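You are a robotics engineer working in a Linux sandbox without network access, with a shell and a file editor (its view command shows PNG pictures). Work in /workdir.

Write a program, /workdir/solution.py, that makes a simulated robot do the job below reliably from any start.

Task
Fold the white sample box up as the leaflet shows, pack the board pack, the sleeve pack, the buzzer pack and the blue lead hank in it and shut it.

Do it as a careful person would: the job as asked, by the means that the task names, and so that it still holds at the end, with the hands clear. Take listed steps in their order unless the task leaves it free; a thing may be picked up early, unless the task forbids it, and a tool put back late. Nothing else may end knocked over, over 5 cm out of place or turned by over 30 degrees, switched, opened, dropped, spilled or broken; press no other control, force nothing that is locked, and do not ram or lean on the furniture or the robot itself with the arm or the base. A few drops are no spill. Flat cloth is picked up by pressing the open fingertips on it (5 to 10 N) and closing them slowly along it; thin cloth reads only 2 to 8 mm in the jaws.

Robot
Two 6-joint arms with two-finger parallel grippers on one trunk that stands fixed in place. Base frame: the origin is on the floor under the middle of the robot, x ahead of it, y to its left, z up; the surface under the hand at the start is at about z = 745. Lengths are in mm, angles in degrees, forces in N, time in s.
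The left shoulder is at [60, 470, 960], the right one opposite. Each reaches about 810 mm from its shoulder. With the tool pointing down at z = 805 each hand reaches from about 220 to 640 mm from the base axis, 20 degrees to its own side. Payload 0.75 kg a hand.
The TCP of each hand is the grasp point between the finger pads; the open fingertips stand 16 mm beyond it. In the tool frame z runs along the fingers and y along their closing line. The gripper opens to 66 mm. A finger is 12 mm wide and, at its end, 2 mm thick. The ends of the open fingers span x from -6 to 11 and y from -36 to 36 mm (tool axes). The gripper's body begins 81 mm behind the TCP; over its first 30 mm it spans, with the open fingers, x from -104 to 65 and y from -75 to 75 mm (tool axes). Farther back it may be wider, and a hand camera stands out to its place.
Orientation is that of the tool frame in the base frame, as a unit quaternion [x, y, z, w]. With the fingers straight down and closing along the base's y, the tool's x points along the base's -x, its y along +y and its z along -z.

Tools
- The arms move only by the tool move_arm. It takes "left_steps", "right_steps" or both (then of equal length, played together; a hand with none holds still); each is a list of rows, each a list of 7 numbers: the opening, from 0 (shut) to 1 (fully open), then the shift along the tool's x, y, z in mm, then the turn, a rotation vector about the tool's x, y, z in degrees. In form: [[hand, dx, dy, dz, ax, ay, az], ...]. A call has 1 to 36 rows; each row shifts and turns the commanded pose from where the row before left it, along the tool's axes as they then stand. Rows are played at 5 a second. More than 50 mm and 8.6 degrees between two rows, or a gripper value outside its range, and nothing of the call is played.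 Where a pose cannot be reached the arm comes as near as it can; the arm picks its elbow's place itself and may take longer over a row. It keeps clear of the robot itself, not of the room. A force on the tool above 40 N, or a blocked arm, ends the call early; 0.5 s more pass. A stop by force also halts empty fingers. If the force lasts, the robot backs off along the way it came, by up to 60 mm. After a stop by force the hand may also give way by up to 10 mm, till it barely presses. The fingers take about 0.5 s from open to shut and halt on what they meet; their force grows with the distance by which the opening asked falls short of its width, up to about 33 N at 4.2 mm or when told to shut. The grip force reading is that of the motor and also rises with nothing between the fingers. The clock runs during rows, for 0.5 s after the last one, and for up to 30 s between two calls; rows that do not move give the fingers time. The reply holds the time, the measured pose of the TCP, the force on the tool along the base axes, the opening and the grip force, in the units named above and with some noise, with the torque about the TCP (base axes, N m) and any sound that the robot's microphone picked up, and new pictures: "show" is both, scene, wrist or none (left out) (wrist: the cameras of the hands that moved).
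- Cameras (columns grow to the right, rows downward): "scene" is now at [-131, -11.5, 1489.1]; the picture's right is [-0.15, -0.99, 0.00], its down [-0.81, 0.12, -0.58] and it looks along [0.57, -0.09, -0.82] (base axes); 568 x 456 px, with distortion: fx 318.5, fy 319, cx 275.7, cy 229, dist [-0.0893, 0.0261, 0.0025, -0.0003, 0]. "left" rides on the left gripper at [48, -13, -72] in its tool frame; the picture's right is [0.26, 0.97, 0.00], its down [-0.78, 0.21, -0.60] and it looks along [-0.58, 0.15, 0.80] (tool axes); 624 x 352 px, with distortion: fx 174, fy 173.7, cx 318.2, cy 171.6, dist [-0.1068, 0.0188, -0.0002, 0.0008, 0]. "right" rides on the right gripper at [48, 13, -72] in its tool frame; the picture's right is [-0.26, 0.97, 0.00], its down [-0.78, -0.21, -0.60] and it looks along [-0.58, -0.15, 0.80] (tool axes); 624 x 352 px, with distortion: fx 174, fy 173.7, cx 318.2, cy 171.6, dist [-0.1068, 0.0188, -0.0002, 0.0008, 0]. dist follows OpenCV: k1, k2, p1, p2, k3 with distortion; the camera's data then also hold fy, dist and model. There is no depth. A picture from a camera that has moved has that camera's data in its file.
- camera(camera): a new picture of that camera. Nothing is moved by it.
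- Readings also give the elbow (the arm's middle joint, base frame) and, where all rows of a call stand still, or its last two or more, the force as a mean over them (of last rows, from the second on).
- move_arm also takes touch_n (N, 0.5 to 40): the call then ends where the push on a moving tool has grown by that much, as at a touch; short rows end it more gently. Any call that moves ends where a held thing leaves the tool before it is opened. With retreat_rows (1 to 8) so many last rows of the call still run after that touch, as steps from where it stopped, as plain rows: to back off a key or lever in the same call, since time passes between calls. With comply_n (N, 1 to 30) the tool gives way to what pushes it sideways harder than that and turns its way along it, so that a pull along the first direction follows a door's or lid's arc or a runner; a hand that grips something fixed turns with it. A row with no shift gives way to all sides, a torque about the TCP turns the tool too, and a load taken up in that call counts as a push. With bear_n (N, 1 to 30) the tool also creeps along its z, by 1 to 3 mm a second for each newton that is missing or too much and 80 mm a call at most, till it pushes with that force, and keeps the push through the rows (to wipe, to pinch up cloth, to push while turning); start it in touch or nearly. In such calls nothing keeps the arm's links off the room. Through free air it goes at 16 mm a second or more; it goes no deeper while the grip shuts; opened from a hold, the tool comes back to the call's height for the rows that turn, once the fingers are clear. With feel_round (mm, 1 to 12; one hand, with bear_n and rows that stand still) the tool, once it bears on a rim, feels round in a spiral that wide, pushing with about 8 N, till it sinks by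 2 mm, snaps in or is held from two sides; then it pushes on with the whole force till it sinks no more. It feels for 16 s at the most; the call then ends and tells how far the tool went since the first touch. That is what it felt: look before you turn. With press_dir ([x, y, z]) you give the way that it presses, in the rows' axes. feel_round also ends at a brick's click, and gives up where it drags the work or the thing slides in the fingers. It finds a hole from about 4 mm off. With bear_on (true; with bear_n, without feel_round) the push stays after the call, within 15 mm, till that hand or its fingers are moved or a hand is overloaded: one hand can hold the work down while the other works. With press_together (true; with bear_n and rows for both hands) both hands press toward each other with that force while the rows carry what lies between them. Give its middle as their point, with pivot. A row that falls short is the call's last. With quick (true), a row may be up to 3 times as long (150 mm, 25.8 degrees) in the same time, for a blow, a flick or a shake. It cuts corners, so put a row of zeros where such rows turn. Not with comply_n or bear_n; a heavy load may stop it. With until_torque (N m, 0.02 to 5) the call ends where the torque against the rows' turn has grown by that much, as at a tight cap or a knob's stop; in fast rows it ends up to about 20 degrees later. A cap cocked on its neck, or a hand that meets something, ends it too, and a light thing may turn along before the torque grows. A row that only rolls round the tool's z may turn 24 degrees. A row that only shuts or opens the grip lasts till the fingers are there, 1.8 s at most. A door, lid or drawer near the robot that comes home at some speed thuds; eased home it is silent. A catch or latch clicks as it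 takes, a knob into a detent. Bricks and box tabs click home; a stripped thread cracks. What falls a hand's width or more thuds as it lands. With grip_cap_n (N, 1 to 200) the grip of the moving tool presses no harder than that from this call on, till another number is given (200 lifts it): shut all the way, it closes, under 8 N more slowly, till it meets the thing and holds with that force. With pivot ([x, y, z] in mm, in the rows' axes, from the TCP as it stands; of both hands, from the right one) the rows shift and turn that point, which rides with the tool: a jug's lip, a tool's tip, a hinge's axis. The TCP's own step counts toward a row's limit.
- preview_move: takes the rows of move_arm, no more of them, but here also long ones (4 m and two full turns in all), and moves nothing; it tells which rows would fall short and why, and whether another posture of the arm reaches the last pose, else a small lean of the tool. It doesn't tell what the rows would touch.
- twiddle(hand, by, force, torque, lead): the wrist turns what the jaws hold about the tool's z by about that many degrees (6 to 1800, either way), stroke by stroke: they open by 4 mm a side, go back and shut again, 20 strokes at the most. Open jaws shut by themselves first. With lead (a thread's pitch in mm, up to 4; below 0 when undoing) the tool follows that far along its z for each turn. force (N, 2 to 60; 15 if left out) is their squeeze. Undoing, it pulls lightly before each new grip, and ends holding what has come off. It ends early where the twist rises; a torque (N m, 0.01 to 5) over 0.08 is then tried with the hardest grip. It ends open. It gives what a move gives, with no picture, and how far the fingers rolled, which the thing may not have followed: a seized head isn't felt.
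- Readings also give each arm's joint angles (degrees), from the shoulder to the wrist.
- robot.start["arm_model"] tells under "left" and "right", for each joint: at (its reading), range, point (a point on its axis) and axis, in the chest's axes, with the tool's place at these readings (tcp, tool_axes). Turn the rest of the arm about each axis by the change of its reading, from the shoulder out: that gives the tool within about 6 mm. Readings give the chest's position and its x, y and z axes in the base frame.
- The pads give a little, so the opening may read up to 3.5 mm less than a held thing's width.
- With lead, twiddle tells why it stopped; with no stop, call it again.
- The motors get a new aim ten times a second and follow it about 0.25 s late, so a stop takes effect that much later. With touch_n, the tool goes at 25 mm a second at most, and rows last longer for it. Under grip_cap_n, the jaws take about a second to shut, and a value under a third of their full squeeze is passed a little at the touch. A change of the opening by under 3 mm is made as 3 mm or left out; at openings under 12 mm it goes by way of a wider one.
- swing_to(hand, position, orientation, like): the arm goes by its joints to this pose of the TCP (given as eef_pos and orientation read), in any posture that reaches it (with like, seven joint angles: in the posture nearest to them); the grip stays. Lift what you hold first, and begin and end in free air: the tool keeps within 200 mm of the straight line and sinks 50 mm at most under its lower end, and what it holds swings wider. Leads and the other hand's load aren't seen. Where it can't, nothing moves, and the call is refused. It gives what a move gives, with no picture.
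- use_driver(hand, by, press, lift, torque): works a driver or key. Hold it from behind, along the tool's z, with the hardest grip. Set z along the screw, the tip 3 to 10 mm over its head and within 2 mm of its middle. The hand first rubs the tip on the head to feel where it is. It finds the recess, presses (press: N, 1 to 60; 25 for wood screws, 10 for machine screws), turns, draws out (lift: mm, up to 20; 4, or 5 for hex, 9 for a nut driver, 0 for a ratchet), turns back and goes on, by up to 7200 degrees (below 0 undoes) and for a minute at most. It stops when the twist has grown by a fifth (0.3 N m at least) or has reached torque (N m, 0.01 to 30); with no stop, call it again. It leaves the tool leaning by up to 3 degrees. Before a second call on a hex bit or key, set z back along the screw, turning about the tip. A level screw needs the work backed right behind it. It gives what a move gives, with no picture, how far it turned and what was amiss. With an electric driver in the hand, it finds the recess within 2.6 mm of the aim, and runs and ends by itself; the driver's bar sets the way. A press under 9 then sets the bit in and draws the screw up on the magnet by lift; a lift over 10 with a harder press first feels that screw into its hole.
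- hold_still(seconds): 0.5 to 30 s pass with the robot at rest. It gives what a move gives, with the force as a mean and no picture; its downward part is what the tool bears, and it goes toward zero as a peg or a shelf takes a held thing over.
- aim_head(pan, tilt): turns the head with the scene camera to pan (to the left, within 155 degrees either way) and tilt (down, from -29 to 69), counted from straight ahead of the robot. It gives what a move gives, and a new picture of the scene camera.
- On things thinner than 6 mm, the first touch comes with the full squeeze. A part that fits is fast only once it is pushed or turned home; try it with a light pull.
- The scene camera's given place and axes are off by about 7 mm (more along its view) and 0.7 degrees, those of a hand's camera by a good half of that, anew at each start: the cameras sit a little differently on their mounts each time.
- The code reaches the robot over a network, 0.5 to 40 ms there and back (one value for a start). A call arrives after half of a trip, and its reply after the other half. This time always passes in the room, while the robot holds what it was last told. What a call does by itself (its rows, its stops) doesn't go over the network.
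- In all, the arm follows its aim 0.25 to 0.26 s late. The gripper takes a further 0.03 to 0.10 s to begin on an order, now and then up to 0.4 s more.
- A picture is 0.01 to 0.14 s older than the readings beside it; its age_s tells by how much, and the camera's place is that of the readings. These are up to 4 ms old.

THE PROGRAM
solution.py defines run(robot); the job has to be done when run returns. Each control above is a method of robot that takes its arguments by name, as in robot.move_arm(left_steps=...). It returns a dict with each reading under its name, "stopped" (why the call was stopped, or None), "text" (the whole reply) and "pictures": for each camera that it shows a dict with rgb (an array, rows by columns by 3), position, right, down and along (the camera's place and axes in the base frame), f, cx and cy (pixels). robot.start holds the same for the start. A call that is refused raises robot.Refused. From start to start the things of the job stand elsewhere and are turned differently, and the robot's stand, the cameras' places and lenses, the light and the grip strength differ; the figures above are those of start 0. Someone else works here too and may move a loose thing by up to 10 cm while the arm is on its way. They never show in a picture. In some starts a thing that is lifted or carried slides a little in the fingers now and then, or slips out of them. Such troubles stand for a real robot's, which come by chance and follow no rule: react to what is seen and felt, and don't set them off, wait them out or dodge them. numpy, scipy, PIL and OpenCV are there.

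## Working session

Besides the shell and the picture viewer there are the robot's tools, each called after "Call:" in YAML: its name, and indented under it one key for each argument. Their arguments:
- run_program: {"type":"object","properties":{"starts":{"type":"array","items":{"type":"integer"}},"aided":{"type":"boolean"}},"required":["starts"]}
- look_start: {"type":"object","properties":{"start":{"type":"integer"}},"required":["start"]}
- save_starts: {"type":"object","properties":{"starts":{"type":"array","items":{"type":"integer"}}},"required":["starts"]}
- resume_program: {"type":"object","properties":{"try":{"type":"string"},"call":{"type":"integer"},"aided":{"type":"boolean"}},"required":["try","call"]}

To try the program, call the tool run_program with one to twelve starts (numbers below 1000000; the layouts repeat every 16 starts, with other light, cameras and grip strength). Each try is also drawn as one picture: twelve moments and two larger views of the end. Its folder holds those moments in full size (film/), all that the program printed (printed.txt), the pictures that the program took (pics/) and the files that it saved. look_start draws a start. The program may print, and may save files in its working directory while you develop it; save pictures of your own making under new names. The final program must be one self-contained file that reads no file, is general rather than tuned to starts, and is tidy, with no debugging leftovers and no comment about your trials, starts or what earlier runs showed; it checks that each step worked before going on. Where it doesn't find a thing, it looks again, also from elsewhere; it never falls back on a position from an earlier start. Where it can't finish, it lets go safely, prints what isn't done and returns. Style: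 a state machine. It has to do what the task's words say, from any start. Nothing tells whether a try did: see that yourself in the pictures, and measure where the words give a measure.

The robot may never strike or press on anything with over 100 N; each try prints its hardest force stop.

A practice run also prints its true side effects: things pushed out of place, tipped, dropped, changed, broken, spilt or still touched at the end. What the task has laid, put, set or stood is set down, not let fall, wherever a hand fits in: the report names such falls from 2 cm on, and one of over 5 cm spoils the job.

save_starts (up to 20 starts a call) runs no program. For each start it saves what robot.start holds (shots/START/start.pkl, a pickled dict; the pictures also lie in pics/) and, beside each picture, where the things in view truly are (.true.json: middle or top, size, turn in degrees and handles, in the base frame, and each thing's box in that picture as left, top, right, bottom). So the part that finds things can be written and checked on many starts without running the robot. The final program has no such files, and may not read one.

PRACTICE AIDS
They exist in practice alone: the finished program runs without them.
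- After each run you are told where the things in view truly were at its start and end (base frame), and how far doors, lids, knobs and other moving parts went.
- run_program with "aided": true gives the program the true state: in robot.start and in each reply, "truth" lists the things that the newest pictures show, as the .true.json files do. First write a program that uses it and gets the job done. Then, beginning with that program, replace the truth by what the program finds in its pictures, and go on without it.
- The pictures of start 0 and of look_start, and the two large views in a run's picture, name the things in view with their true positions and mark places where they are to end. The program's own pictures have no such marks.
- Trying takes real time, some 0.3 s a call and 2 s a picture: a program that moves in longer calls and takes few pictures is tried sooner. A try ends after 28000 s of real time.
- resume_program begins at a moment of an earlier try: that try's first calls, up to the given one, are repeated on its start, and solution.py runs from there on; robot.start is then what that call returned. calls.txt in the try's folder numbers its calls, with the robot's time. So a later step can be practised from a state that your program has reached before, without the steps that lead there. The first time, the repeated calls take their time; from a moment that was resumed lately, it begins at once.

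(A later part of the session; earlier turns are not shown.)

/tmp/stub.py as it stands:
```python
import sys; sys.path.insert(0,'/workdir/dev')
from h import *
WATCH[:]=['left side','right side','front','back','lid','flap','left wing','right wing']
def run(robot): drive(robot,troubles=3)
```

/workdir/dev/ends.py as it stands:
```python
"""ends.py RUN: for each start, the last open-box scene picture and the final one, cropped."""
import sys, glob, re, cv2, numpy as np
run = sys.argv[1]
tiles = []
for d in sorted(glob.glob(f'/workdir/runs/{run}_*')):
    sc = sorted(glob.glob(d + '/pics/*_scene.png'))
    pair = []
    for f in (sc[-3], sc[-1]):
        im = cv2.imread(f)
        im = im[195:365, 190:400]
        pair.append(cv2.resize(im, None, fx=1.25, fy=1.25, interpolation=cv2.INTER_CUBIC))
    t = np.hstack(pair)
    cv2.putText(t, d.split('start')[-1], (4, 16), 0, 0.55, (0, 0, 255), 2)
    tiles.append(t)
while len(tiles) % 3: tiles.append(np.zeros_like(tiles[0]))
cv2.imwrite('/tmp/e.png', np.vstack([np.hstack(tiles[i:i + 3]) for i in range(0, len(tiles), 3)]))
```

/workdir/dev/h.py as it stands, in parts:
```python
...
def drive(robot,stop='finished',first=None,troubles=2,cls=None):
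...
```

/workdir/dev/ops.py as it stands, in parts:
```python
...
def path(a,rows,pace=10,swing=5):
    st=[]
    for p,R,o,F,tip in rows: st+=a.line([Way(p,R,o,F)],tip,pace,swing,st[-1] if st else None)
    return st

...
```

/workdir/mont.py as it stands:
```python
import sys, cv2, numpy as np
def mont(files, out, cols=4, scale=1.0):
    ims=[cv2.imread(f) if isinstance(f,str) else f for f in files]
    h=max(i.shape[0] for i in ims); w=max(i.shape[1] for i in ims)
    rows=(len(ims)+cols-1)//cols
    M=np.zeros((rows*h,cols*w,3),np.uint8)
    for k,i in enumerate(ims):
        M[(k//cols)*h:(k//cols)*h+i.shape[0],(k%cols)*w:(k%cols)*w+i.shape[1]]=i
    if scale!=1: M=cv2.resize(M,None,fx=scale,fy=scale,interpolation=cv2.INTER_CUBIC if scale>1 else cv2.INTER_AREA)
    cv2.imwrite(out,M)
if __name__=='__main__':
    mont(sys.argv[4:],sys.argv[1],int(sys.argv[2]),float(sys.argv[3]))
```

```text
truly, at the start (base frame, mm): white sample box middle [408.0, 213.0, 746.0], turned 19.0 degrees; board pack middle [346.0, -65.0, 755.0], turned 40.0 degrees; white sample box inside top [407.0, 214.0, 748.0], turned 19.0 degrees; sleeve pack middle [315.0, -219.0, 754.0], turned 60.0 degrees; buzzer pack middle [470.0, -30.0, 754.0], turned -132.0 degrees; blue lead hank middle [409.0, -230.0, 755.0], turned -105.0 degrees; white sample box left front ear middle [336.0, 77.0, 746.0], turned to -0.0 degrees (shut 90.0, open 0.0); white sample box left side middle [301.0, 176.0, 746.0], turned to -0.0 degrees (shut 90.0, open 0.0); white sample box front wall middle [441.0, 113.0, 746.0], turned to -0.0 degrees (shut 90.0, open 0.0); white sample box wall top middle [451.0, 86.0, 746.0], turned to -0.0 degrees (shut 90.0, open 0.0); white sample box inner wall middle [460.0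, 59.0, 746.0], turned to -0.0 degrees (shut 90.0, open 0.0); white sample box left back ear middle [268.0, 275.0, 746.0], turned to 0.0 degrees (shut 90.0, open 0.0); white sample box back wall middle [374.0, 312.0, 746.0], turned to -0.0 degrees (shut 90.0, open 0.0); white sample box right front ear middle [548.0, 149.0, 746.0], turned to -0.0 degrees (shut 90.0, open 0.0); white sample box right side middle [514.0, 249.0, 746.0], turned to -0.0 degrees (shut 90.0, open 0.0); white sample box left lid wing middle [244.0, 376.0, 746.0], turned to 0.0 degrees (shut 90.0, open 0.0)
truly, at the end (base frame, mm): white sample box middle [376.0, -23.0, 746.0], turned -1.0 degrees; board pack middle [408.0, 7.0, 758.0], turned -1.0 degrees; white sample box inside top [376.0, -22.0, 748.0], turned -1.0 degrees; sleeve pack middle [340.0, 9.0, 757.0], turned 1.0 degrees; buzzer pack middle [416.0, -48.0, 757.0], turned -179.0 degrees; blue lead hank middle [345.0, -48.0, 758.0], turned 179.0 degrees; white sample box wall top middle [374.0, -99.0, 798.0], turned to 89.6 degrees (shut 90.0, open 0.0); white sample box left front ear middle [317.0, -98.0, 772.0], turned to 89.6 degrees (shut 90.0, open 0.0); white sample box front wall middle [374.0, -103.0, 772.0], turned to 89.4 degrees (shut 90.0, open 0.0); white sample box inner wall middle [374.0, -96.0, 772.0], turned to 89.6 degrees (shut 90.0, open 0.0); white sample box right front ear middle [431.0, -101.0, 772.0], turned to 89.6 degrees (shut 90.0, open 0.0); leaflet middle [667.0, 285.0, 878.0], turned -82.0 degrees; white sample box left back ear middle [320.0, 54.0, 772.0], turned to 89.5 degrees (shut 90.0, open 0.0); white sample box back wall middle [378.0, 57.0, 772.0], turned to 87.7 degrees (shut 90.0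, open 0.0)
truly, parts that move: white sample box left front ear turns from 90 (shut) to 0 (open) degrees: -0 at the start, -54.2 to 141.9 on the way, 89.6 at the end; white sample box left side turns from 90 (shut) to 0 (open) degrees: -0 at the start, -0 to 153.4 on the way, 89.7 at the end; white sample box front wall turns from 90 (shut) to 0 (open) degrees: -0 at the start, -2.3 to 90.1 on the way, 89.4 at the end; white sample box wall top turns from 90 (shut) to 0 (open) degrees: -0 at the start, -0.2 to 90 on the way, 89.6 at the end; white sample box inner wall turns from 90 (shut) to 0 (open) degrees: -0 at the start, -0.1 to 110.2 on the way, 89.6 at the end; white sample box left back ear turns from 90 (shut) to 0 (open) degrees: 0 at the start, -54.1 to 144 on the way, 89.5 at the end; white sample box back wall turns from 90 (shut) to 0 (open) degrees: -0 at the start, -1.1 to 90.5 on the way, 87.7 at the end; white sample box right front ear turns from 90 (shut) to 0 (open) degrees: -0 at the start, -51.9 to 148.3 on the way, 89.6 at the end

start 440015: the program ran to its end; ended at 860 s after 335 calls; force stops 0; side effects: none; picture: runs/093_start440015/film.png
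truly, at the start (base frame, mm): white sample box middle [452.0, 112.0, 746.0], turned 4.0 degrees; board pack middle [315.0, -329.0, 755.0], turned 121.0 degrees; white sample box inside top [452.0, 114.0, 748.0], turned 4.0 degrees; sleeve pack middle [332.0, -136.0, 754.0], turned 131.0 degrees; buzzer pack middle [436.0, -151.0, 754.0], turned -129.0 degrees; blue lead hank middle [548.0, -141.0, 755.0], turned 2.0 degrees; white sample box left front ear middle [347.0, 1.0, 746.0], turned to -0.0 degrees (shut 90.0, open 0.0); white sample box left side middle [340.0, 105.0, 746.0], turned to 0.0 degrees (shut 90.0, open 0.0); white sample box front wall middle [459.0, 8.0, 746.0], turned to -0.0 degrees (shut 90.0, open 0.0); white sample box wall top middle [461.0, -21.0, 746.0], turned to -0.0 degrees (shut 90.0, open 0.0); white sample box left back ear middle [334.0, 209.0, 746.0], turned to 0.0 degrees (shut 90.0, open 0.0); white sample box inner wall middle [462.0, -49.0, 746.0], turned to -0.0 degrees (shut 90.0, open 0.0); white sample box back wall middle [446.0, 217.0, 746.0], turned to -0.0 degrees (shut 90.0, open 0.0); white sample box right front ear middle [571.0, 15.0, 746.0], turned to -0.0 degrees (shut 90.0, open 0.0); white sample box left lid wing middle [338.0, 313.0, 746.0], turned to 0.0 degrees (shut 90.0, open 0.0); white sample box right side middle [564.0, 120.0, 746.0], turned to 0.0 degrees (shut 90.0, open 0.0)
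truly, at the end (base frame, mm): white sample box middle [375.0, -22.0, 746.0], turned 0.0 degrees; board pack middle [408.0, 9.0, 758.0], turned 179.0 degrees; white sample box inside top [375.0, -20.0, 748.0], turned 0.0 degrees; sleeve pack middle [339.0, 10.0, 757.0], turned -179.0 degrees; buzzer pack middle [414.0, -46.0, 757.0], turned -179.0 degrees; blue lead hank middle [346.0, -43.0, 758.0], turned 0.0 degrees; white sample box wall top middle [374.0, -98.0, 797.0], turned to 91.1 degrees (shut 90.0, open 0.0); white sample box left front ear middle [317.0, -98.0, 772.0], turned to 89.6 degrees (shut 90.0, open 0.0); white sample box front wall middle [374.0, -101.0, 772.0], turned to 89.4 degrees (shut 90.0, open 0.0); white sample box inner wall middle [374.0, -94.0, 772.0], turned to 88.1 degrees (shut 90.0, open 0.0); white sample box left back ear middle [317.0, 54.0, 772.0], turned to 89.5 degrees (shut 90.0, open 0.0); white sample box back wall middle [375.0, 58.0, 772.0], turned to 88.5 degrees (shut 90.0, open 0.0)
truly, parts that move: white sample box left front ear turns from 90 (shut) to 0 (open) degrees: -0 at the start, -56.9 to 139.9 on the way, 89.6 at the end; white sample box left side turns from 90 (shut) to 0 (open) degrees: 0 at the start, 0 to 154.2 on the way, 89.5 at the end; white sample box front wall turns from 90 (shut) to 0 (open) degrees: -0 at the start, -3.1 to 90.5 on the way, 89.4 at the end; white sample box wall top turns from 90 (shut) to 0 (open) degrees: -0 at the start, -0.2 to 91.3 on the way, 91.1 at the end; white sample box left back ear turns from 90 (shut) to 0 (open) degrees: 0 at the start, -56.9 to 143.7 on the way, 89.5 at the end; white sample box inner wall turns from 90 (shut) to 0 (open) degrees: -0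 at the start, -0.1 to 111.9 on the way, 88.1 at the end; white sample box back wall turns from 90 (shut) to 0 (open) degrees: -0 at the start, -0.7 to 90.5 on the way, 88.5 at the end; white sample box right front ear turns from 90 (shut) to 0 (open) degrees: -0 at the start, -55 to 147.3 on the way, 89.6 at the end

start 510000: the program ran to its end; ended at 875 s after 341 calls; force stops 1, the hardest at 40 N; side effects: none; picture: runs/093_start510000/film.png
truly, at the start (base frame, mm): white sample box middle [323.0, 157.0, 746.0], turned -15.0 degrees; board pack middle [537.0, -38.0, 755.0], turned 11.0 degrees; white sample box inside top [324.0, 159.0, 748.0], turned -15.0 degrees; sleeve pack middle [432.0, -53.0, 754.0], turned 56.0 degrees; buzzer pack middle [495.0, -153.0, 754.0], turned -14.0 degrees; blue lead hank middle [323.0, -251.0, 755.0], turned 108.0 degrees; white sample box front wall middle [295.0, 56.0, 746.0], turned to -0.0 degrees (shut 90.0, open 0.0); white sample box right side middle [431.0, 127.0, 746.0], turned to 0.0 degrees (shut 90.0, open 0.0); white sample box wall top middle [288.0, 28.0, 746.0], turned to -0.0 degrees (shut 90.0, open 0.0); white sample box right front ear middle [403.0, 26.0, 746.0], turned to -0.0 degrees (shut 90.0, open 0.0); white sample box inner wall middle [280.0, 1.0, 746.0], turned to -0.0 degrees (shut 90.0, open 0.0); white sample box left side middle [215.0, 187.0, 746.0], turned to -0.0 degrees (shut 90.0, open 0.0); white sample box back wall middle [351.0, 258.0, 746.0], turned to -0.0 degrees (shut 90.0, open 0.0); white sample box left front ear middle [187.0, 85.0, 746.0], turned to -0.0 degrees (shut 90.0, open 0.0); white sample box right back ear middle [459.0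, 228.0, 746.0], turned to 0.0 degrees (shut 90.0, open 0.0); white sample box left back ear middle [243.0, 287.0, 746.0], turned to 0.0 degrees (shut 90.0, open 0.0)
truly, at the end (base frame, mm): white sample box middle [374.0, -20.0, 746.0], turned -1.0 degrees; board pack middle [406.0, 10.0, 758.0], turned 0.0 degrees; white sample box inside top [374.0, -19.0, 748.0], turned -1.0 degrees; sleeve pack middle [338.0, 12.0, 757.0], turned -2.0 degrees; blue lead hank middle [342.0, -45.0, 758.0], turned 179.0 degrees; white sample box wall top middle [373.0, -96.0, 798.0], turned to 88.1 degrees (shut 90.0, open 0.0); white sample box left front ear middle [316.0, -96.0, 772.0], turned to 89.6 degrees (shut 90.0, open 0.0); white sample box front wall middle [373.0, -100.0, 772.0], turned to 89.4 degrees (shut 90.0, open 0.0); white sample box inner wall middle [374.0, -92.0, 773.0], turned to 91.1 degrees (shut 90.0, open 0.0); white sample box left back ear middle [317.0, 56.0, 772.0], turned to 89.5 degrees (shut 90.0, open 0.0); white sample box back wall middle [375.0, 59.0, 772.0], turned to 88.8 degrees (shut 90.0, open 0.0); leaflet middle [676.0, 252.0, 878.0], turned -100.0 degrees
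truly, parts that move: white sample box front wall turns from 90 (shut) to 0 (open) degrees: -0 at the start, -3.3 to 90.3 on the way, 89.4 at the end; white sample box right side turns from 90 (shut) to 0 (open) degrees: 0 at the start, 0 to 150.2 on the way, 89.9 at the end; white sample box wall top turns from 90 (shut) to 0 (open) degrees: -0 at the start, -0.9 to 88.7 on the way, 88.1 at the end; white sample box right front ear turns from 90 (shut) to 0 (open) degrees: -0 at the start, -42.9 to 148 on the way, 89.6 at the end; white sample box inner wall turns from 90 (shut) to 0 (open) degrees: -0 at the start, -0.7 to 115.6 on the way, 91.1 at the end; white sample box left side turns from 90 (shut) to 0 (open) degrees: -0 at the start, -0 to 154.1 on the way, 89.5 at the end; white sample box back wall turns from 90 (shut) to 0 (open) degrees: -0 at the start, -1 to 90.5 on the way, 88.8 at the end; white sample box left front ear turns from 90 (shut) to 0 (open) degrees: -0 at the start, -56.8 to 141.6 on the way, 89.6 at the end
sides: a move ended early: stopped in row 4 (left hand): the force on the tool passed its limit at 40 N (the readings are from after the stop); the commanded pose is now the measured one

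start 520003: the program ran to its end; ended at 836 s after 326 calls; force stops 0; side effects: none; picture: runs/093_start520003/film.png
truly, at the start (base frame, mm): white sample box middle [496.0, 202.0, 746.0], turned -4.0 degrees; board pack middle [576.0, -38.0, 755.0], turned -151.0 degrees; white sample box inside top [496.0, 203.0, 748.0], turned -4.0 degrees; sleeve pack middle [391.0, -178.0, 754.0], turned 65.0 degrees; buzzer pack middle [554.0, -271.0, 754.0], turned 6.0 degrees; blue lead hank middle [474.0, -107.0, 755.0], turned 128.0 degrees; white sample box left front ear middle [377.0, 105.0, 746.0], turned to -0.0 degrees (shut 90.0, open 0.0); white sample box left side middle [384.0, 210.0, 746.0], turned to -0.0 degrees (shut 90.0, open 0.0); white sample box front wall middle [488.0, 97.0, 746.0], turned to -0.0 degrees (shut 90.0, open 0.0); white sample box wall top middle [486.0, 68.0, 746.0], turned to -0.0 degrees (shut 90.0, open 0.0); white sample box inner wall middle [484.0, 40.0, 746.0], turned to -0.0 degrees (shut 90.0, open 0.0); white sample box left back ear middle [392.0, 314.0, 746.0], turned to 0.0 degrees (shut 90.0, open 0.0); white sample box back wall middle [503.0, 306.0, 746.0], turned to -0.0 degrees (shut 90.0, open 0.0); white sample box right front ear middle [600.0, 89.0, 746.0], turned to -0.0 degrees (shut 90.0, open 0.0); white sample box right side middle [608.0, 194.0, 746.0], turned to -0.0 degrees (shut 90.0, open 0.0); white sample box left lid wing middle [409.0, 416.0, 746.0], turned to 0.0 degrees (shut 90.0, open 0.0)
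truly, at the end (base frame, mm): white sample box middle [393.0, -23.0, 746.0], turned -2.0 degrees; board pack middle [429.0, 8.0, 758.0], turned 178.0 degrees; white sample box inside top [393.0, -22.0, 748.0], turned -2.0 degrees; sleeve pack middle [356.0, 9.0, 757.0], turned 0.0 degrees; buzzer pack middle [430.0, -48.0, 757.0], turned -1.0 degrees; white sample box wall top middle [391.0, -99.0, 798.0], turned to 89.5 degrees (shut 90.0, open 0.0); white sample box left front ear middle [333.0, -98.0, 772.0], turned to 89.6 degrees (shut 90.0, open 0.0); white sample box front wall middle [390.0, -103.0, 772.0], turned to 89.4 degrees (shut 90.0, open 0.0); white sample box inner wall middle [391.0, -96.0, 772.0], turned to 89.7 degrees (shut 90.0, open 0.0); white sample box right front ear middle [448.0, -101.0, 772.0], turned to 89.6 degrees (shut 90.0, open 0.0); white sample box left back ear middle [337.0, 54.0, 772.0], turned to 89.5 degrees (shut 90.0, open 0.0); white sample box back wall middle [395.0, 57.0, 772.0], turned to 87.6 degrees (shut 90.0, open 0.0)
truly, parts that move: white sample box left front ear turns from 90 (shut) to 0 (open) degrees: -0 at the start, -48 to 141.4 on the way, 89.6 at the end; white sample box left side turns from 90 (shut) to 0 (open) degrees: -0 at the start, -0 to 151.6 on the way, 89.9 at the end; white sample box front wall turns from 90 (shut) to 0 (open) degrees: -0 at the start, -1.6 to 90.5 on the way, 89.4 at the end; white sample box wall top turns from 90 (shut) to 0 (open) degrees: -0 at the start, -0.2 to 89.8 on the way, 89.5 at the end; white sample box inner wall turns from 90 (shut) to 0 (open) degrees: -0 at the start, -0 to 109.7 on the way, 89.7 at the end; white sample box left back ear turns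 from 90 (shut) to 0 (open) degrees: 0 at the start, -47.9 to 143.3 on the way, 89.5 at the end; white sample box back wall turns from 90 (shut) to 0 (open) degrees: -0 at the start, -1 to 90.5 on the way, 87.6 at the end; white sample box right front ear turns from 90 (shut) to 0 (open) degrees: -0 at the start, -39.5 to 147.4 on the way, 89.6 at the end

start 530005: the program ran to its end; ended at 835 s after 321 calls; force stops 0; side effects: none; picture: runs/093_start530005/film.png
truly, at the start (base frame, mm): white sample box middle [328.0, 86.0, 746.0], turned 12.0 degrees; board pack middle [330.0, -187.0, 755.0], turned 115.0 degrees; white sample box inside top [327.0, 88.0, 748.0], turned 12.0 degrees; sleeve pack middle [494.0, -329.0, 754.0], turned 46.0 degrees; buzzer pack middle [497.0, -119.0, 754.0], turned -140.0 degrees; blue lead hank middle [318.0, -301.0, 755.0], turned -18.0 degrees; white sample box front wall middle [350.0, -16.0, 746.0], turned to -0.0 degrees (shut 90.0, open 0.0); white sample box right side middle [438.0, 110.0, 746.0], turned to -0.0 degrees (shut 90.0, open 0.0); white sample box wall top middle [356.0, -44.0, 746.0], turned to -0.0 degrees (shut 90.0, open 0.0); white sample box left side middle [218.0, 63.0, 746.0], turned to 0.0 degrees (shut 90.0, open 0.0); white sample box back wall middle [306.0, 189.0, 746.0], turned to -0.0 degrees (shut 90.0, open 0.0); white sample box right front ear middle [459.0, 7.0, 746.0], turned to -0.0 degrees (shut 90.0, open 0.0); white sample box inner wall middle [362.0, -72.0, 746.0], turned to -0.0 degrees (shut 90.0, open 0.0); white sample box left front ear middle [240.0, -40.0, 746.0], turned to -0.0 degrees (shut 90.0, open 0.0); white sample box right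 back ear middle [416.0, 212.0, 746.0], turned to 0.0 degrees (shut 90.0, open 0.0); white sample box left back ear middle [197.0, 165.0, 746.0], turned to 0.0 degrees (shut 90.0, open 0.0)
truly, at the end (base frame, mm): white sample box middle [374.0, -20.0, 746.0], turned -1.0 degrees; board pack middle [405.0, 10.0, 758.0], turned 178.0 degrees; white sample box inside top [374.0, -18.0, 748.0], turned -1.0 degrees; sleeve pack middle [337.0, 10.0, 757.0], turned 0.0 degrees; buzzer pack middle [414.0, -46.0, 757.0], turned -180.0 degrees; blue lead hank middle [341.0, -46.0, 758.0], turned 0.0 degrees; white sample box wall top middle [373.0, -96.0, 798.0], turned to 89.2 degrees (shut 90.0, open 0.0); white sample box left front ear middle [316.0, -95.0, 772.0], turned to 89.6 degrees (shut 90.0, open 0.0); white sample box front wall middle [373.0, -99.0, 772.0], turned to 89.4 degrees (shut 90.0, open 0.0); white sample box inner wall middle [373.0, -92.0, 772.0], turned to 90.0 degrees (shut 90.0, open 0.0); white sample box left back ear middle [317.0, 57.0, 772.0], turned to 89.5 degrees (shut 90.0, open 0.0); white sample box back wall middle [375.0, 60.0, 772.0], turned to 87.7 degrees (shut 90.0, open 0.0)
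truly, parts that move: white sample box front wall turns from 90 (shut) to 0 (open) degrees: -0 at the start, -1.5 to 90.1 on the way, 89.4 at the end; white sample box right side turns from 90 (shut) to 0 (open) degrees: -0 at the start, -0 to 151 on the way, 89.8 at the end; white sample box wall top turns from 90 (shut) to 0 (open) degrees: -0 at the start, -0.2 to 89.4 on the way, 89.2 at the end; white sample box left side turns from 90 (shut) to 0 (open) degrees: 0 at the start, 0 to 154.1 on the way, 89.8 at the end; white sample box back wall turns from 90 (shut) to 0 (open) degrees: -0 at the start, -1.3 to 90.5 on the way, 87.7 at the end; white sample box right front ear turns from 90 (shut) to 0 (open) degrees: -0 at the start, -45.8 to 147.4 on the way, 89.6 at the end; white sample box inner wall turns from 90 (shut) to 0 (open) degrees: -0 at the start, -0 to 110.4 on the way, 90 at the end; white sample box left front ear turns from 90 (shut) to 0 (open) degrees: -0 at the start, -56.8 to 144 on the way, 89.6 at the end

start 540009: the program ran to its end; ended at 822 s after 316 calls; force stops 0; side effects: none; picture: runs/093_start540009/film.png
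truly, at the start (base frame, mm): white sample box middle [397.0, 111.0, 746.0], turned 10.0 degrees; board pack middle [413.0, -224.0, 755.0], turned -66.0 degrees; white sample box inside top [397.0, 112.0, 748.0], turned 10.0 degrees; sleeve pack middle [294.0, -170.0, 754.0], turned -55.0 degrees; buzzer pack middle [607.0, -235.0, 754.0], turned 80.0 degrees; blue lead hank middle [438.0, -137.0, 755.0], turned 149.0 degrees; white sample box left side middle [287.0, 90.0, 746.0], turned to -0.0 degrees (shut 90.0, open 0.0); white sample box front wall middle [416.0, 8.0, 746.0], turned to -0.0 degrees (shut 90.0, open 0.0); white sample box left front ear middle [306.0, -13.0, 746.0], turned to -0.0 degrees (shut 90.0, open 0.0); white sample box back wall middle [378.0, 214.0, 746.0], turned to -0.0 degrees (shut 90.0, open 0.0); white sample box left back ear middle [268.0, 193.0, 746.0], turned to 0.0 degrees (shut 90.0, open 0.0); white sample box wall top middle [421.0, -21.0, 746.0], turned to -0.0 degrees (shut 90.0, open 0.0); white sample box inner wall middle [426.0, -49.0, 746.0], turned to -0.0 degrees (shut 90.0, open 0.0); white sample box right side middle [507.0, 131.0, 746.0], turned to -0.0 degrees (shut 90.0, open 0.0); white sample box right front ear middle [526.0, 28.0, 746.0], turned to -0.0 degrees (shut 90.0, open 0.0); white sample box right back ear middle [488.0, 234.0, 746.0], turned to 0.0 degrees (shut 90.0, open 0.0)
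truly, at the end (base frame, mm): white sample box middle [382.0, -21.0, 746.0], turned -1.0 degrees; board pack middle [414.0, 6.0, 758.0], turned -3.0 degrees; white sample box inside top [382.0, -20.0, 748.0], turned -1.0 degrees; sleeve pack middle [342.0, 6.0, 757.0], turned -2.0 degrees; blue lead hank middle [347.0, -48.0, 758.0], turned 179.0 degrees; white sample box wall top middle [381.0, -97.0, 797.0], turned to 90.7 degrees (shut 90.0, open 0.0); white sample box left front ear middle [323.0, -96.0, 772.0], turned to 89.6 degrees (shut 90.0, open 0.0); white sample box front wall middle [381.0, -101.0, 772.0], turned to 89.4 degrees (shut 90.0, open 0.0); white sample box inner wall middle [381.0, -94.0, 772.0], turned to 88.5 degrees (shut 90.0, open 0.0); white sample box left back ear middle [326.0, 56.0, 772.0], turned to 89.5 degrees (shut 90.0, open 0.0); white sample box back wall middle [384.0, 58.0, 772.0], turned to 88.5 degrees (shut 90.0, open 0.0)
truly, parts that move: white sample box left side turns from 90 (shut) to 0 (open) degrees: -0 at the start, -0 to 153.2 on the way, 89.6 at the end; white sample box front wall turns from 90 (shut) to 0 (open) degrees: -0 at the start, -2.7 to 90.1 on the way, 89.4 at the end; white sample box left front ear turns from 90 (shut) to 0 (open) degrees: -0 at the start, -47.8 to 142.7 on the way, 89.6 at the end; white sample box back wall turns from 90 (shut) to 0 (open) degrees: -0 at the start, -0.6 to 90.5 on the way, 88.5 at the end; white sample box left back ear turns from 90 (shut) to 0 (open) degrees: 0 at the start, -48.2 to 146 on the way, 89.5 at the end; white sample box wall top turns from 90 (shut) to 0 (open) degrees: -0 at the start, -0.2 to 90.9 on the way, 90.7 at the end; white sample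 box inner wall turns from 90 (shut) to 0 (open) degrees: -0 at the start, -0 to 110.7 on the way, 88.5 at the end; white sample box right side turns from 90 (shut) to 0 (open) degrees: -0 at the start, -0 to 152.3 on the way, 89.8 at the end
```

```bash
cd /workdir && python3 dev/ends.py 093; for s in 330012 410012 510000; do echo == $s; grep -n -i "stop" runs/093_start$s/calls.txt | head; done; head -5 runs/093_start330012/calls.txt; grep -h "TROUBLE in sides" runs/0[89]*/log.txt | cut -c1-200 | tail -20
```

```text
== 330012
== 410012
== 510000
1 3.2 s move_arm
2 4.3 s aim_head
3 6.3 s aim_head
4 9.6 s move_arm
5 9.7 s camera
```

View /tmp/e.png

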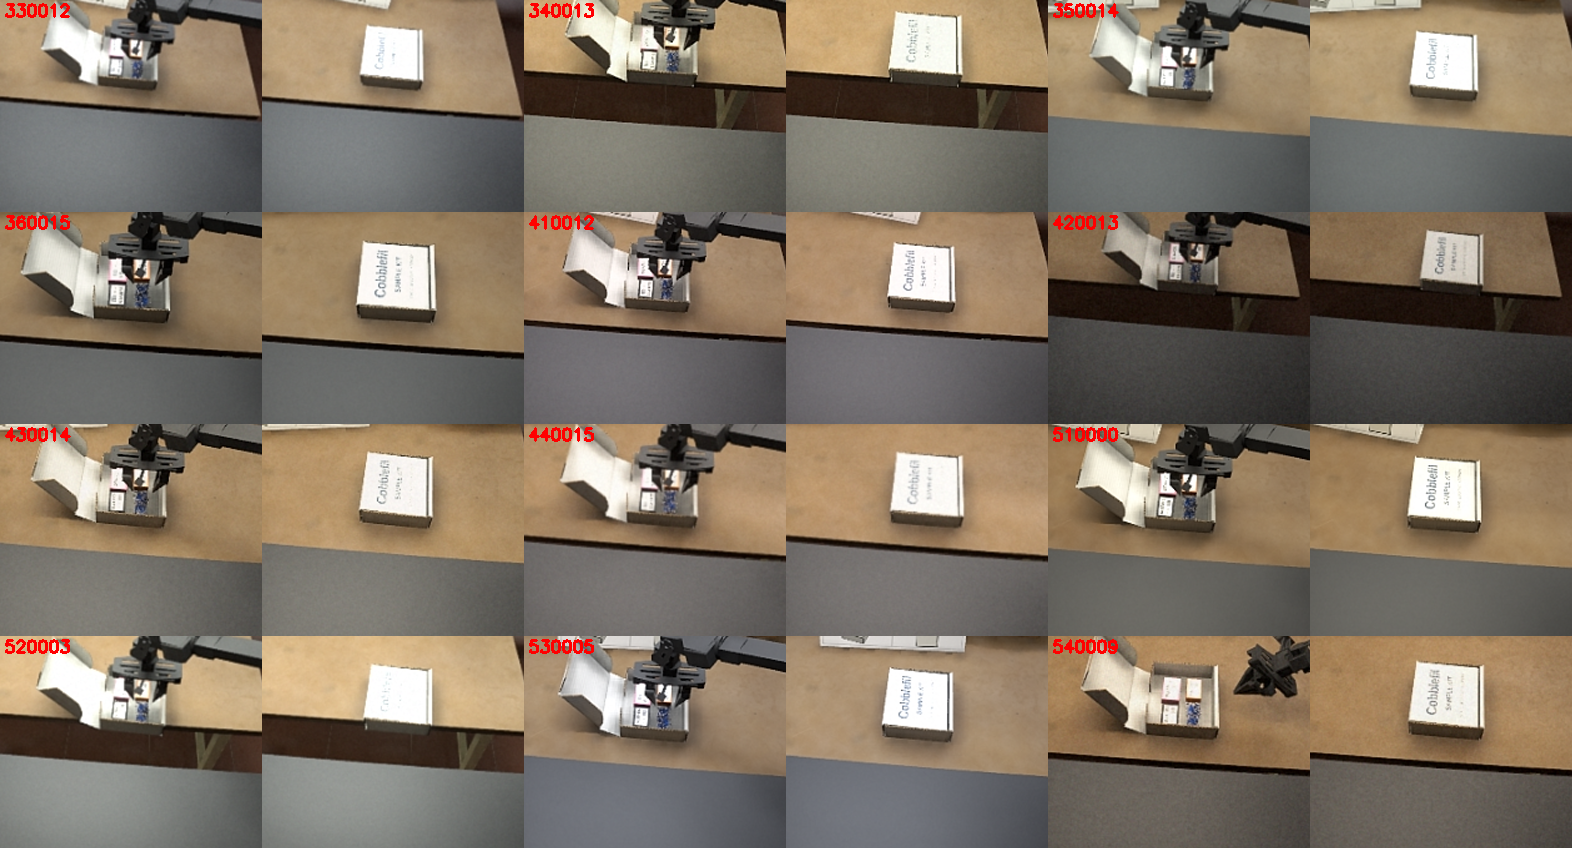

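```bash
cd /workdir && cat dev/stub.py; sed -n 1,200p dev/h.py | head -210
```

```text
import sys; sys.path.insert(0,'/workdir/dev')
from h import *
WATCH[:]=['left side','right side','front','top','back','lid','flap','left wing','right wing']
def run(robot): drive(robot,troubles=3)
# dev harness: executes src/*, adds logging, checkpoints and dry runs
import sys,pickle,glob,json,os,time,traceback,types
sys.path.insert(0,'/workdir/dev'); sys.path.insert(0,'/workdir')
for _f in sorted(glob.glob('/workdir/src/*.py')):
    if not _f.endswith('z_run.py'): _src=globals().get('_src','')+open(_f).read()
_src+=open('/workdir/src/z_run.py').read()
open('/tmp/all.py','w').write(_src); exec(compile(_src,'/tmp/all.py','exec'))
from mont import mont
np.set_printoptions(precision=1,suppress=True,linewidth=220)
TN={'left side':'ls','right side':'rs','left front ear':'lfe','right front ear':'rfe','left back ear':'lbe','right back ear':'rbe','front':'fw','top':'top','inner':'in','back':'bw','lid':'lid','left wing':'lw','right wing':'rw','flap':'flap'}
def cname(k): return {'front wall':'front','wall top':'top','inner wall':'inner','back wall':'back'}.get(k,k.replace('lid wing','wing').replace('lid flap','flap'))
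LOG=[None]
def log(*a):
    if LOG[0] is None: print(*a)
    else: print(*a,file=LOG[0],flush=True)
class Spy:
    """wraps robot: counts calls, keeps the truth"""
    def __init__(s,robot): s._r=robot; s.start=robot.start; s.n=0; s.truth={}; s.Refused=robot.Refused; s.t=0; s.fresh=set(); s.took(robot.start)
    def took(s,r):
        s.last=r; s.t=r.get('time',s.t); s.fresh=set()
        for t in r.get('truth',[]) or []:
            k=cname(t['name'].replace('white sample box','').strip() or 'box'); s.truth[k]=t; s.fresh.add(k)
        if r.get('heard'): log('   HEARD',s.n,r['heard'])
        return r
    def __getattr__(s,k):
        f=getattr(s._r,k)
        def g(**a):
            r=f(**a); s.n+=1; return s.took(r)
        return g
def truebox(spy):
    G={'right side':(86.5,0),'left side':(-86.5,0),'back':(0,79),'front':(0,-79),'box':(0,0)}; T=spy.truth
    ks=[k for k in G if k in spy.fresh]
    if len(ks)<3: return None
    A=np.array([G[k] for k in ks],float); B=np.array([T[k].get('pivot',T[k]['centre'])[:2] for k in ks])
    a=(A-A.mean(0))@[1,1j]; b=(B-B.mean(0))@[1,1j]; y=np.angle((b*a.conj()).sum())
    return np.r_[B.mean(0)-rz(y)[:2,:2]@A.mean(0),y]
def overlay(b,v,x=None,sc=2,full=False):
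    x=b.x if x is None else x
    im=cv2.resize(v.rgb[...,::-1],None,fx=sc,fy=sc,interpolation=cv2.INTER_CUBIC)
    c=b.contour(v,x)
    P=lambda p:tuple(int(round(a*sc+(sc-1)/2)) for a in p)
    if full:
        for p in v.project(b.camera(v,x),b.rim(x)): cv2.circle(im,P(p),0,(255,0,0),-1)
    if len(c.pick):
        off,found=b.find_edges(v,c,2.5)
        for p,o,f,sh in zip(c.uv,off,found,c.shade): cv2.circle(im,P(p),1,((200,200,0) if sh else (0,200,0)) if f and abs(o)<1.2 else (255,0,255) if sh else (0,0,255),-1)
    return im
def loadview(f,q=None):
    c=json.load(open(f[:-3]+'json')); c['rgb']=cv2.imread(f)[...,::-1].copy(); return View(f.split('_')[-1][:-4],c,q)
def records(path):
    with open(path,'rb') as fh:
        try:
            while 1: yield pickle.load(fh)
        except EOFError: pass
def setb(b,r):
    if 'belief' in r:
        d=copy.deepcopy(r['belief']); vars(b).update(d)
        if 'backdrop' in d: b.table=Table(d['backdrop'][0]-4,r.get('vars',{}).get('right_edge',-400),d['backdrop'][1]+4,-100); del b.backdrop
        else: b.table=Table(*d['table'])
        return
    old=['box','creases','scene mount','scene glare',None,'left joints','left mount','left glare','right joints','right mount','right glare']; n=0; I=[];O=[]
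    for k in old:
        m=6 if k is None else len(b.at[k])
        if k: I+=list(b.at[k]); O+=range(n,n+m)
        n+=m
    b.x[I]=r['x'][O]; b.cov[np.ix_(I,I)]=r['cov'][np.ix_(O,O)]; b.backdrop=r['backdrop']; b.calibrated=b.cov[b.at['left mount'][0],b.at['left mount'][0]]<1e-6; b.adopt(Fit(b.x,b.cov,0,0))
    for k in CREASES:
        i=b.crease(k)
        if b.cov[i,i]>1e-7: b.creep[i]=rad(4 if 'ear' in k else 1)
        elif 'ear' in k and b.angle(k): b.creep[i]=rad(1.5)
def rundir(r): return r if os.path.isdir(r) else sorted(glob.glob(f'/workdir/runs/{r}*'))[-1]
def views(run):
    """(picture number, view, belief before it, truth) of a run"""
    d=rundir(run); out={}
    for r in records(d+'/views.pkl'):
        b=Belief(); setb(b,r); v=View(r['name'],{**r['pic'],'rgb':cv2.imdecode(r['png'],1)},r['q']); v.rec=r; out[r['n']]=(v,b,r['truth'])
    return out
BYNAME={p.name:p for p in PACKS}
def site():
    fr=[f for f in traceback.extract_stack() if f.filename.endswith('all.py') and f.name not in('move','play','travel','look','sight','locate','grip','wait','approach','see_front','overview','call','<listcomp>','<genexpr>','run')]
    return f'{fr[-1].name}:{fr[-1].lineno}' if fr else 'exp'
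_best=best_spot; LASTSPOT=[]
def best_spot(scores,least,points,base,taken):
    LASTSPOT[:]=_best(scores,-1,points,base,taken),np.max(scores); return _best(scores,least,points,base,taken)
def _logged(fn):
    def g(belief,view,pack,*a,**k):
        r=fn(belief,view,pack,*a,**k); t=SPY[0].truth.get(pack.name) if SPY else None; sp,score=LASTSPOT
        if SPY: log(f'    {pack.name[:6]} {fn.__name__[5:]} {score:.2f} {"at" if r else "NONE"}',sp.point[:2],round(deg(sp.yaw)),*(('err',(sp.point-t['centre'])[:2],round((deg(sp.yaw)-t['yaw']+90)%180-90),'tilt',t['tilt'],'z',t['centre'][2]) if t and pack.name in SPY[0].fresh else ()))
        return r
    return g
find_on_table,find_in_box=_logged(find_on_table),_logged(find_in_box)
SPY=[]; WATCH=[]; ARGS=[]
class Dev(Job):
    def __init__(s,robot):
        super().__init__(Spy(robot)); SPY[:]=[s.robot]
    def play(s,plans,**k):
        try: super().play(plans,**k)
        finally:
            for a in plans: log(f'[{s.robot.n}] {site()} {a.hand[0]}',s.box.local(a.where(a.goal.tip)),'lag',a.lag()@s.box.axes,'o',a.opening,'F',round(norm(s.robot.last[a.hand+'_contact_force'])),s.watch())
    def watch(s):
        r=s.robot; t=truebox(r); ks=[k for k in WATCH if k in r.truth]
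        return ' '.join(f"{TN[k]}{'' if k in r.fresh else '?'}={r.truth[k]['now']:.0f}" for k in ks if abs(r.truth[k]['now'])>.5)
    def look(s,name,aim=None):
        v=super().look(name,aim); r=s.robot; b=s.belief; pic={k:x for k,x in r.last['pictures'][name].items() if k!='rgb'}
        with open('views.pkl','ab') as f: pickle.dump(dict(n=r.n,name=name,pic=pic,png=cv2.imencode('.png',v.rgb)[1],q=v.q,belief={**vars(b),'table':tuple(b.table)},truth={k:r.truth[k] for k in r.fresh},site=site(),args=ARGS[-1] if ARGS else None,held=bool(s.holding),all=r.truth),f)
        return v
    def report(s,tag):
        r,b=s.robot,s.belief; t=truebox(r); P=V(1,1,180/np.pi)
        log(f'[{r.n}] {site()} {tag}',b['place']*P,*(('err',(b['place']-t)*P) if t is not None else ()),
            ' '.join(f"{TN[k]}={b.angle(k):.0f}/{r.truth[k]['now']:.0f}" for k in CREASES if k in r.truth and (abs(r.truth[k]['now']-b.angle(k))>3.5 or b.cov[b.crease(k),b.crease(k)]>rad(1.5)**2 or k in WATCH and b.angle(k))))
    def sight(s,camera,**k):
        ARGS.append(k); v=super().sight(camera,**k); ARGS.clear(); s.report(f'SEE {camera} {FITS[-1] if v else ("FAIL",TRIED[-4:])}'); return v
    def calibrate_arm(s,arm,target):
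        n=len(FITS)
        try: super().calibrate_arm(arm,target)
        finally: b=s.belief; s.report(f'CAL {FITS[n:]} {deg(b[arm.hand+" joints"])} {b[arm.hand+" mount"][:3]} z {b["box"][3]:.1f} glare {b[arm.hand+" glare"]}')
    def peek(s,*cams):
        for c in cams or ('scene',): s.look(c); s.report('peek')
    def save(s,state):
        r=s.robot.hold_still(seconds=.5)
        d={k:v for k,v in vars(s).items() if k not in('note','robot','belief','arms','left','right','packed','spots','holding','load','done')}
        st=dict(state=state,key=(r['time'],*r['left_eef_pos'],*r['right_eef_pos']),belief={**vars(s.belief),'table':tuple(s.belief.table)},n=s.robot.n,truth=s.robot.truth,vars=d,
                packed={p.name:tuple(v) for p,v in s.packed.items()},done=[getattr(k,'name',k) for k in s.done],spots={p.name:tuple(v) for p,v in s.spots.items()},holding={a.hand:v for a,v in s.holding.items()},
                arms={h:dict(goal=tuple(a.goal),lean=a.lean,command=a.command,doubt=a.doubt) for h,a in s.arms.items()})
        with open('ck2.pkl','ab') as f: pickle.dump(st,f)
        log(f'== {state}: call {s.robot.n} t={r["time"]:.0f}')
    def load_(s,st):
        setb(s.belief,st); s.robot.n=st['n']; s.robot.truth={**st['truth'],**s.robot.truth}; vars(s).update(st['vars'])
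        s.packed={BYNAME[n]:Spot(*v) if len(v)==2 else Spot(v,0.) for n,v in st.get('packed',{}).items()}; s.done={BYNAME.get(k,k) for k in st.get('done',s.done)}; s.spots={BYNAME[n]:Spot(*v[:2]) for n,v in st['spots'].items()}; s.holding={s.arms[h]:v for h,v in st['holding'].items()}
        for h,a in s.arms.items():
            d=st['arms'][h]; a.goal=Step(*d['goal']); a.lean,a.command,a.doubt=d['lean'],d['command'],d['doubt']
        return st['state']
    def restore(s):
        r=s.robot.start
        if r['time']==0: return 'survey'
        key=V(r['time'],*r['left_eef_pos'],*r['right_eef_pos'])
        for f in sorted(glob.glob('/workdir/runs/*/ck2.pkl'))[::-1]:
            for st in records(f):
                d=np.abs(V(*st['key'])-key)
                if d[0]<.06 and d[1:].max()<.8: return s.load_(st)
        raise SystemExit('no checkpoint')
FITS,TRIED=[],[]
_adopt,_fit=Belief.adopt,Belief.fit
def _a(s,f): FITS.append((f.good,f.bad)); _adopt(s,f)
def _f(s,*a,**k): f=_fit(s,*a,**k); TRIED.append((f.good,f.bad)); return f
Belief.adopt,Belief.fit=_a,_f
def drive(robot,stop='finished',first=None,troubles=2,cls=None):
    LOG[0]=open('log.txt','w'); j=(cls or Dev)(robot); state=j.restore(); state=first or state; t0=time.time(); n=[0]
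    def note(state,e):
        m=f'TROUBLE in {state} call {j.robot.n}: {e} '+str([t.lineno for t in traceback.extract_tb(e.__traceback__) if t.filename.endswith('all.py')][1:]); log(m); print(m); n[0]+=1
        j.peek('scene','left','right')
    j.note=note
    while state not in (stop,'finished') and j.tries[state]<MOST_TRIES and n[0]<=troubles:
        try: state=j.step(state)
        except Exception: log(traceback.format_exc()); print(traceback.format_exc(-2)); break
        j.save(state)
    print('ended at',state,'t',round(j.robot.t),'calls',j.robot.n,'real',round(time.time()-t0))
    return j

def ticket():
    import fcntl
    with open('/tmp/ticket','a+') as f:
        fcntl.flock(f,fcntl.LOCK_EX); f.seek(0); n=len(f.read()); f.write('x'); return n
def faulty(plan):
    """plan: 'state.function.k.fraction[d]' items; the k-th move of that function in that state is cut short (d: its load is dropped)"""
    F={}
    for w in plan.split():
        st,fn,k,fr=w.split('.'); F[st,fn,int(k)]=int(fr.rstrip('d'))/100,fr.endswith('d')
    class Faulty(Dev):
        seen=Counter(); now=[None]
        def step(s,state): s.now[0]=state; return super().step(state)
        def play(s,plans,**k):
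            key=s.now[0],site().split(':')[0]; s.seen[key]+=1; f=F.pop((*key,s.seen[key]),None)
            if not f: return super().play(plans,**k)
            k.pop('free',None); super().play({a:st[:max(1,int(len(st)*f[0]))] for a,st in plans.items()},**k)
            if f[1]:
                a=s.right; super().play({a:a.line(dwell(4,opening=a.opening+14)+dwell(4,opening=0))})
            for a in s.arms.values(): a.halt(settled=True)
            raise Trouble(f'FAULT {key[1]}.{s.seen[key]}')
    print('plan',plan); return Faulty
```

```bash
cd /workdir && cat > solution.py <<'EOF'
import sys; sys.path.insert(0,'/workdir/dev')
from h import *
WATCH[:]=['left side','right side']
def run(robot): drive(robot,stop='square',troubles=3)
EOF
grep -h "TROUBLE in sides" runs/0[67]*/log.txt | cut -c1-200 | tail -20; cat dev/forces.py
```

```text
TROUBLE in sides call 66: a move ended early: stopped in row 15 (left hand): the force on the tool passed its limit at 40 N (the readings are from after the stop); the commanded pose is now the measur
TROUBLE in sides call 121: a move ended early: stopped in row 11 (left hand): the held thing left the tool; the commanded pose is now the measured one [1266, 1251, 1183, 819, 813]
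TROUBLE in sides call 61: a move ended early: stopped in row 7 (left hand): the force on the tool passed its limit at 40 N (the readings are from after the stop); the commanded pose is now the measure
TROUBLE in sides call 83: a move ended early: stopped in row 4 (left hand): the force on the tool passed its limit at 40 N (the readings are from after the stop); the commanded pose is now the measure
import sys,re,glob,collections
D=collections.defaultdict(list)
for r in sys.argv[1:]:
  for f in sorted(glob.glob(f'/workdir/runs/{r}*/log.txt')):
    for l in open(f):
        m=re.match(r'\[(\d+)\] (\S+) ([lr]) \[.*?\] lag \[(.*?)\] o (\S+) F (\d+)',l)
        if m: D[m[2]+' '+m[3]].append((int(m[6]),max(abs(float(x)) for x in m[4].split())))
for k,v in D.items():
    F=sorted(x[0] for x in v); L=sorted(x[1] for x in v)
    if F[-1]>=24 or L[-1]>7: print(f'{k:24} n={len(v):3} F med {F[len(F)//2]} top',F[-4:],' lag med',L[len(L)//2],'top',L[-3:])
```

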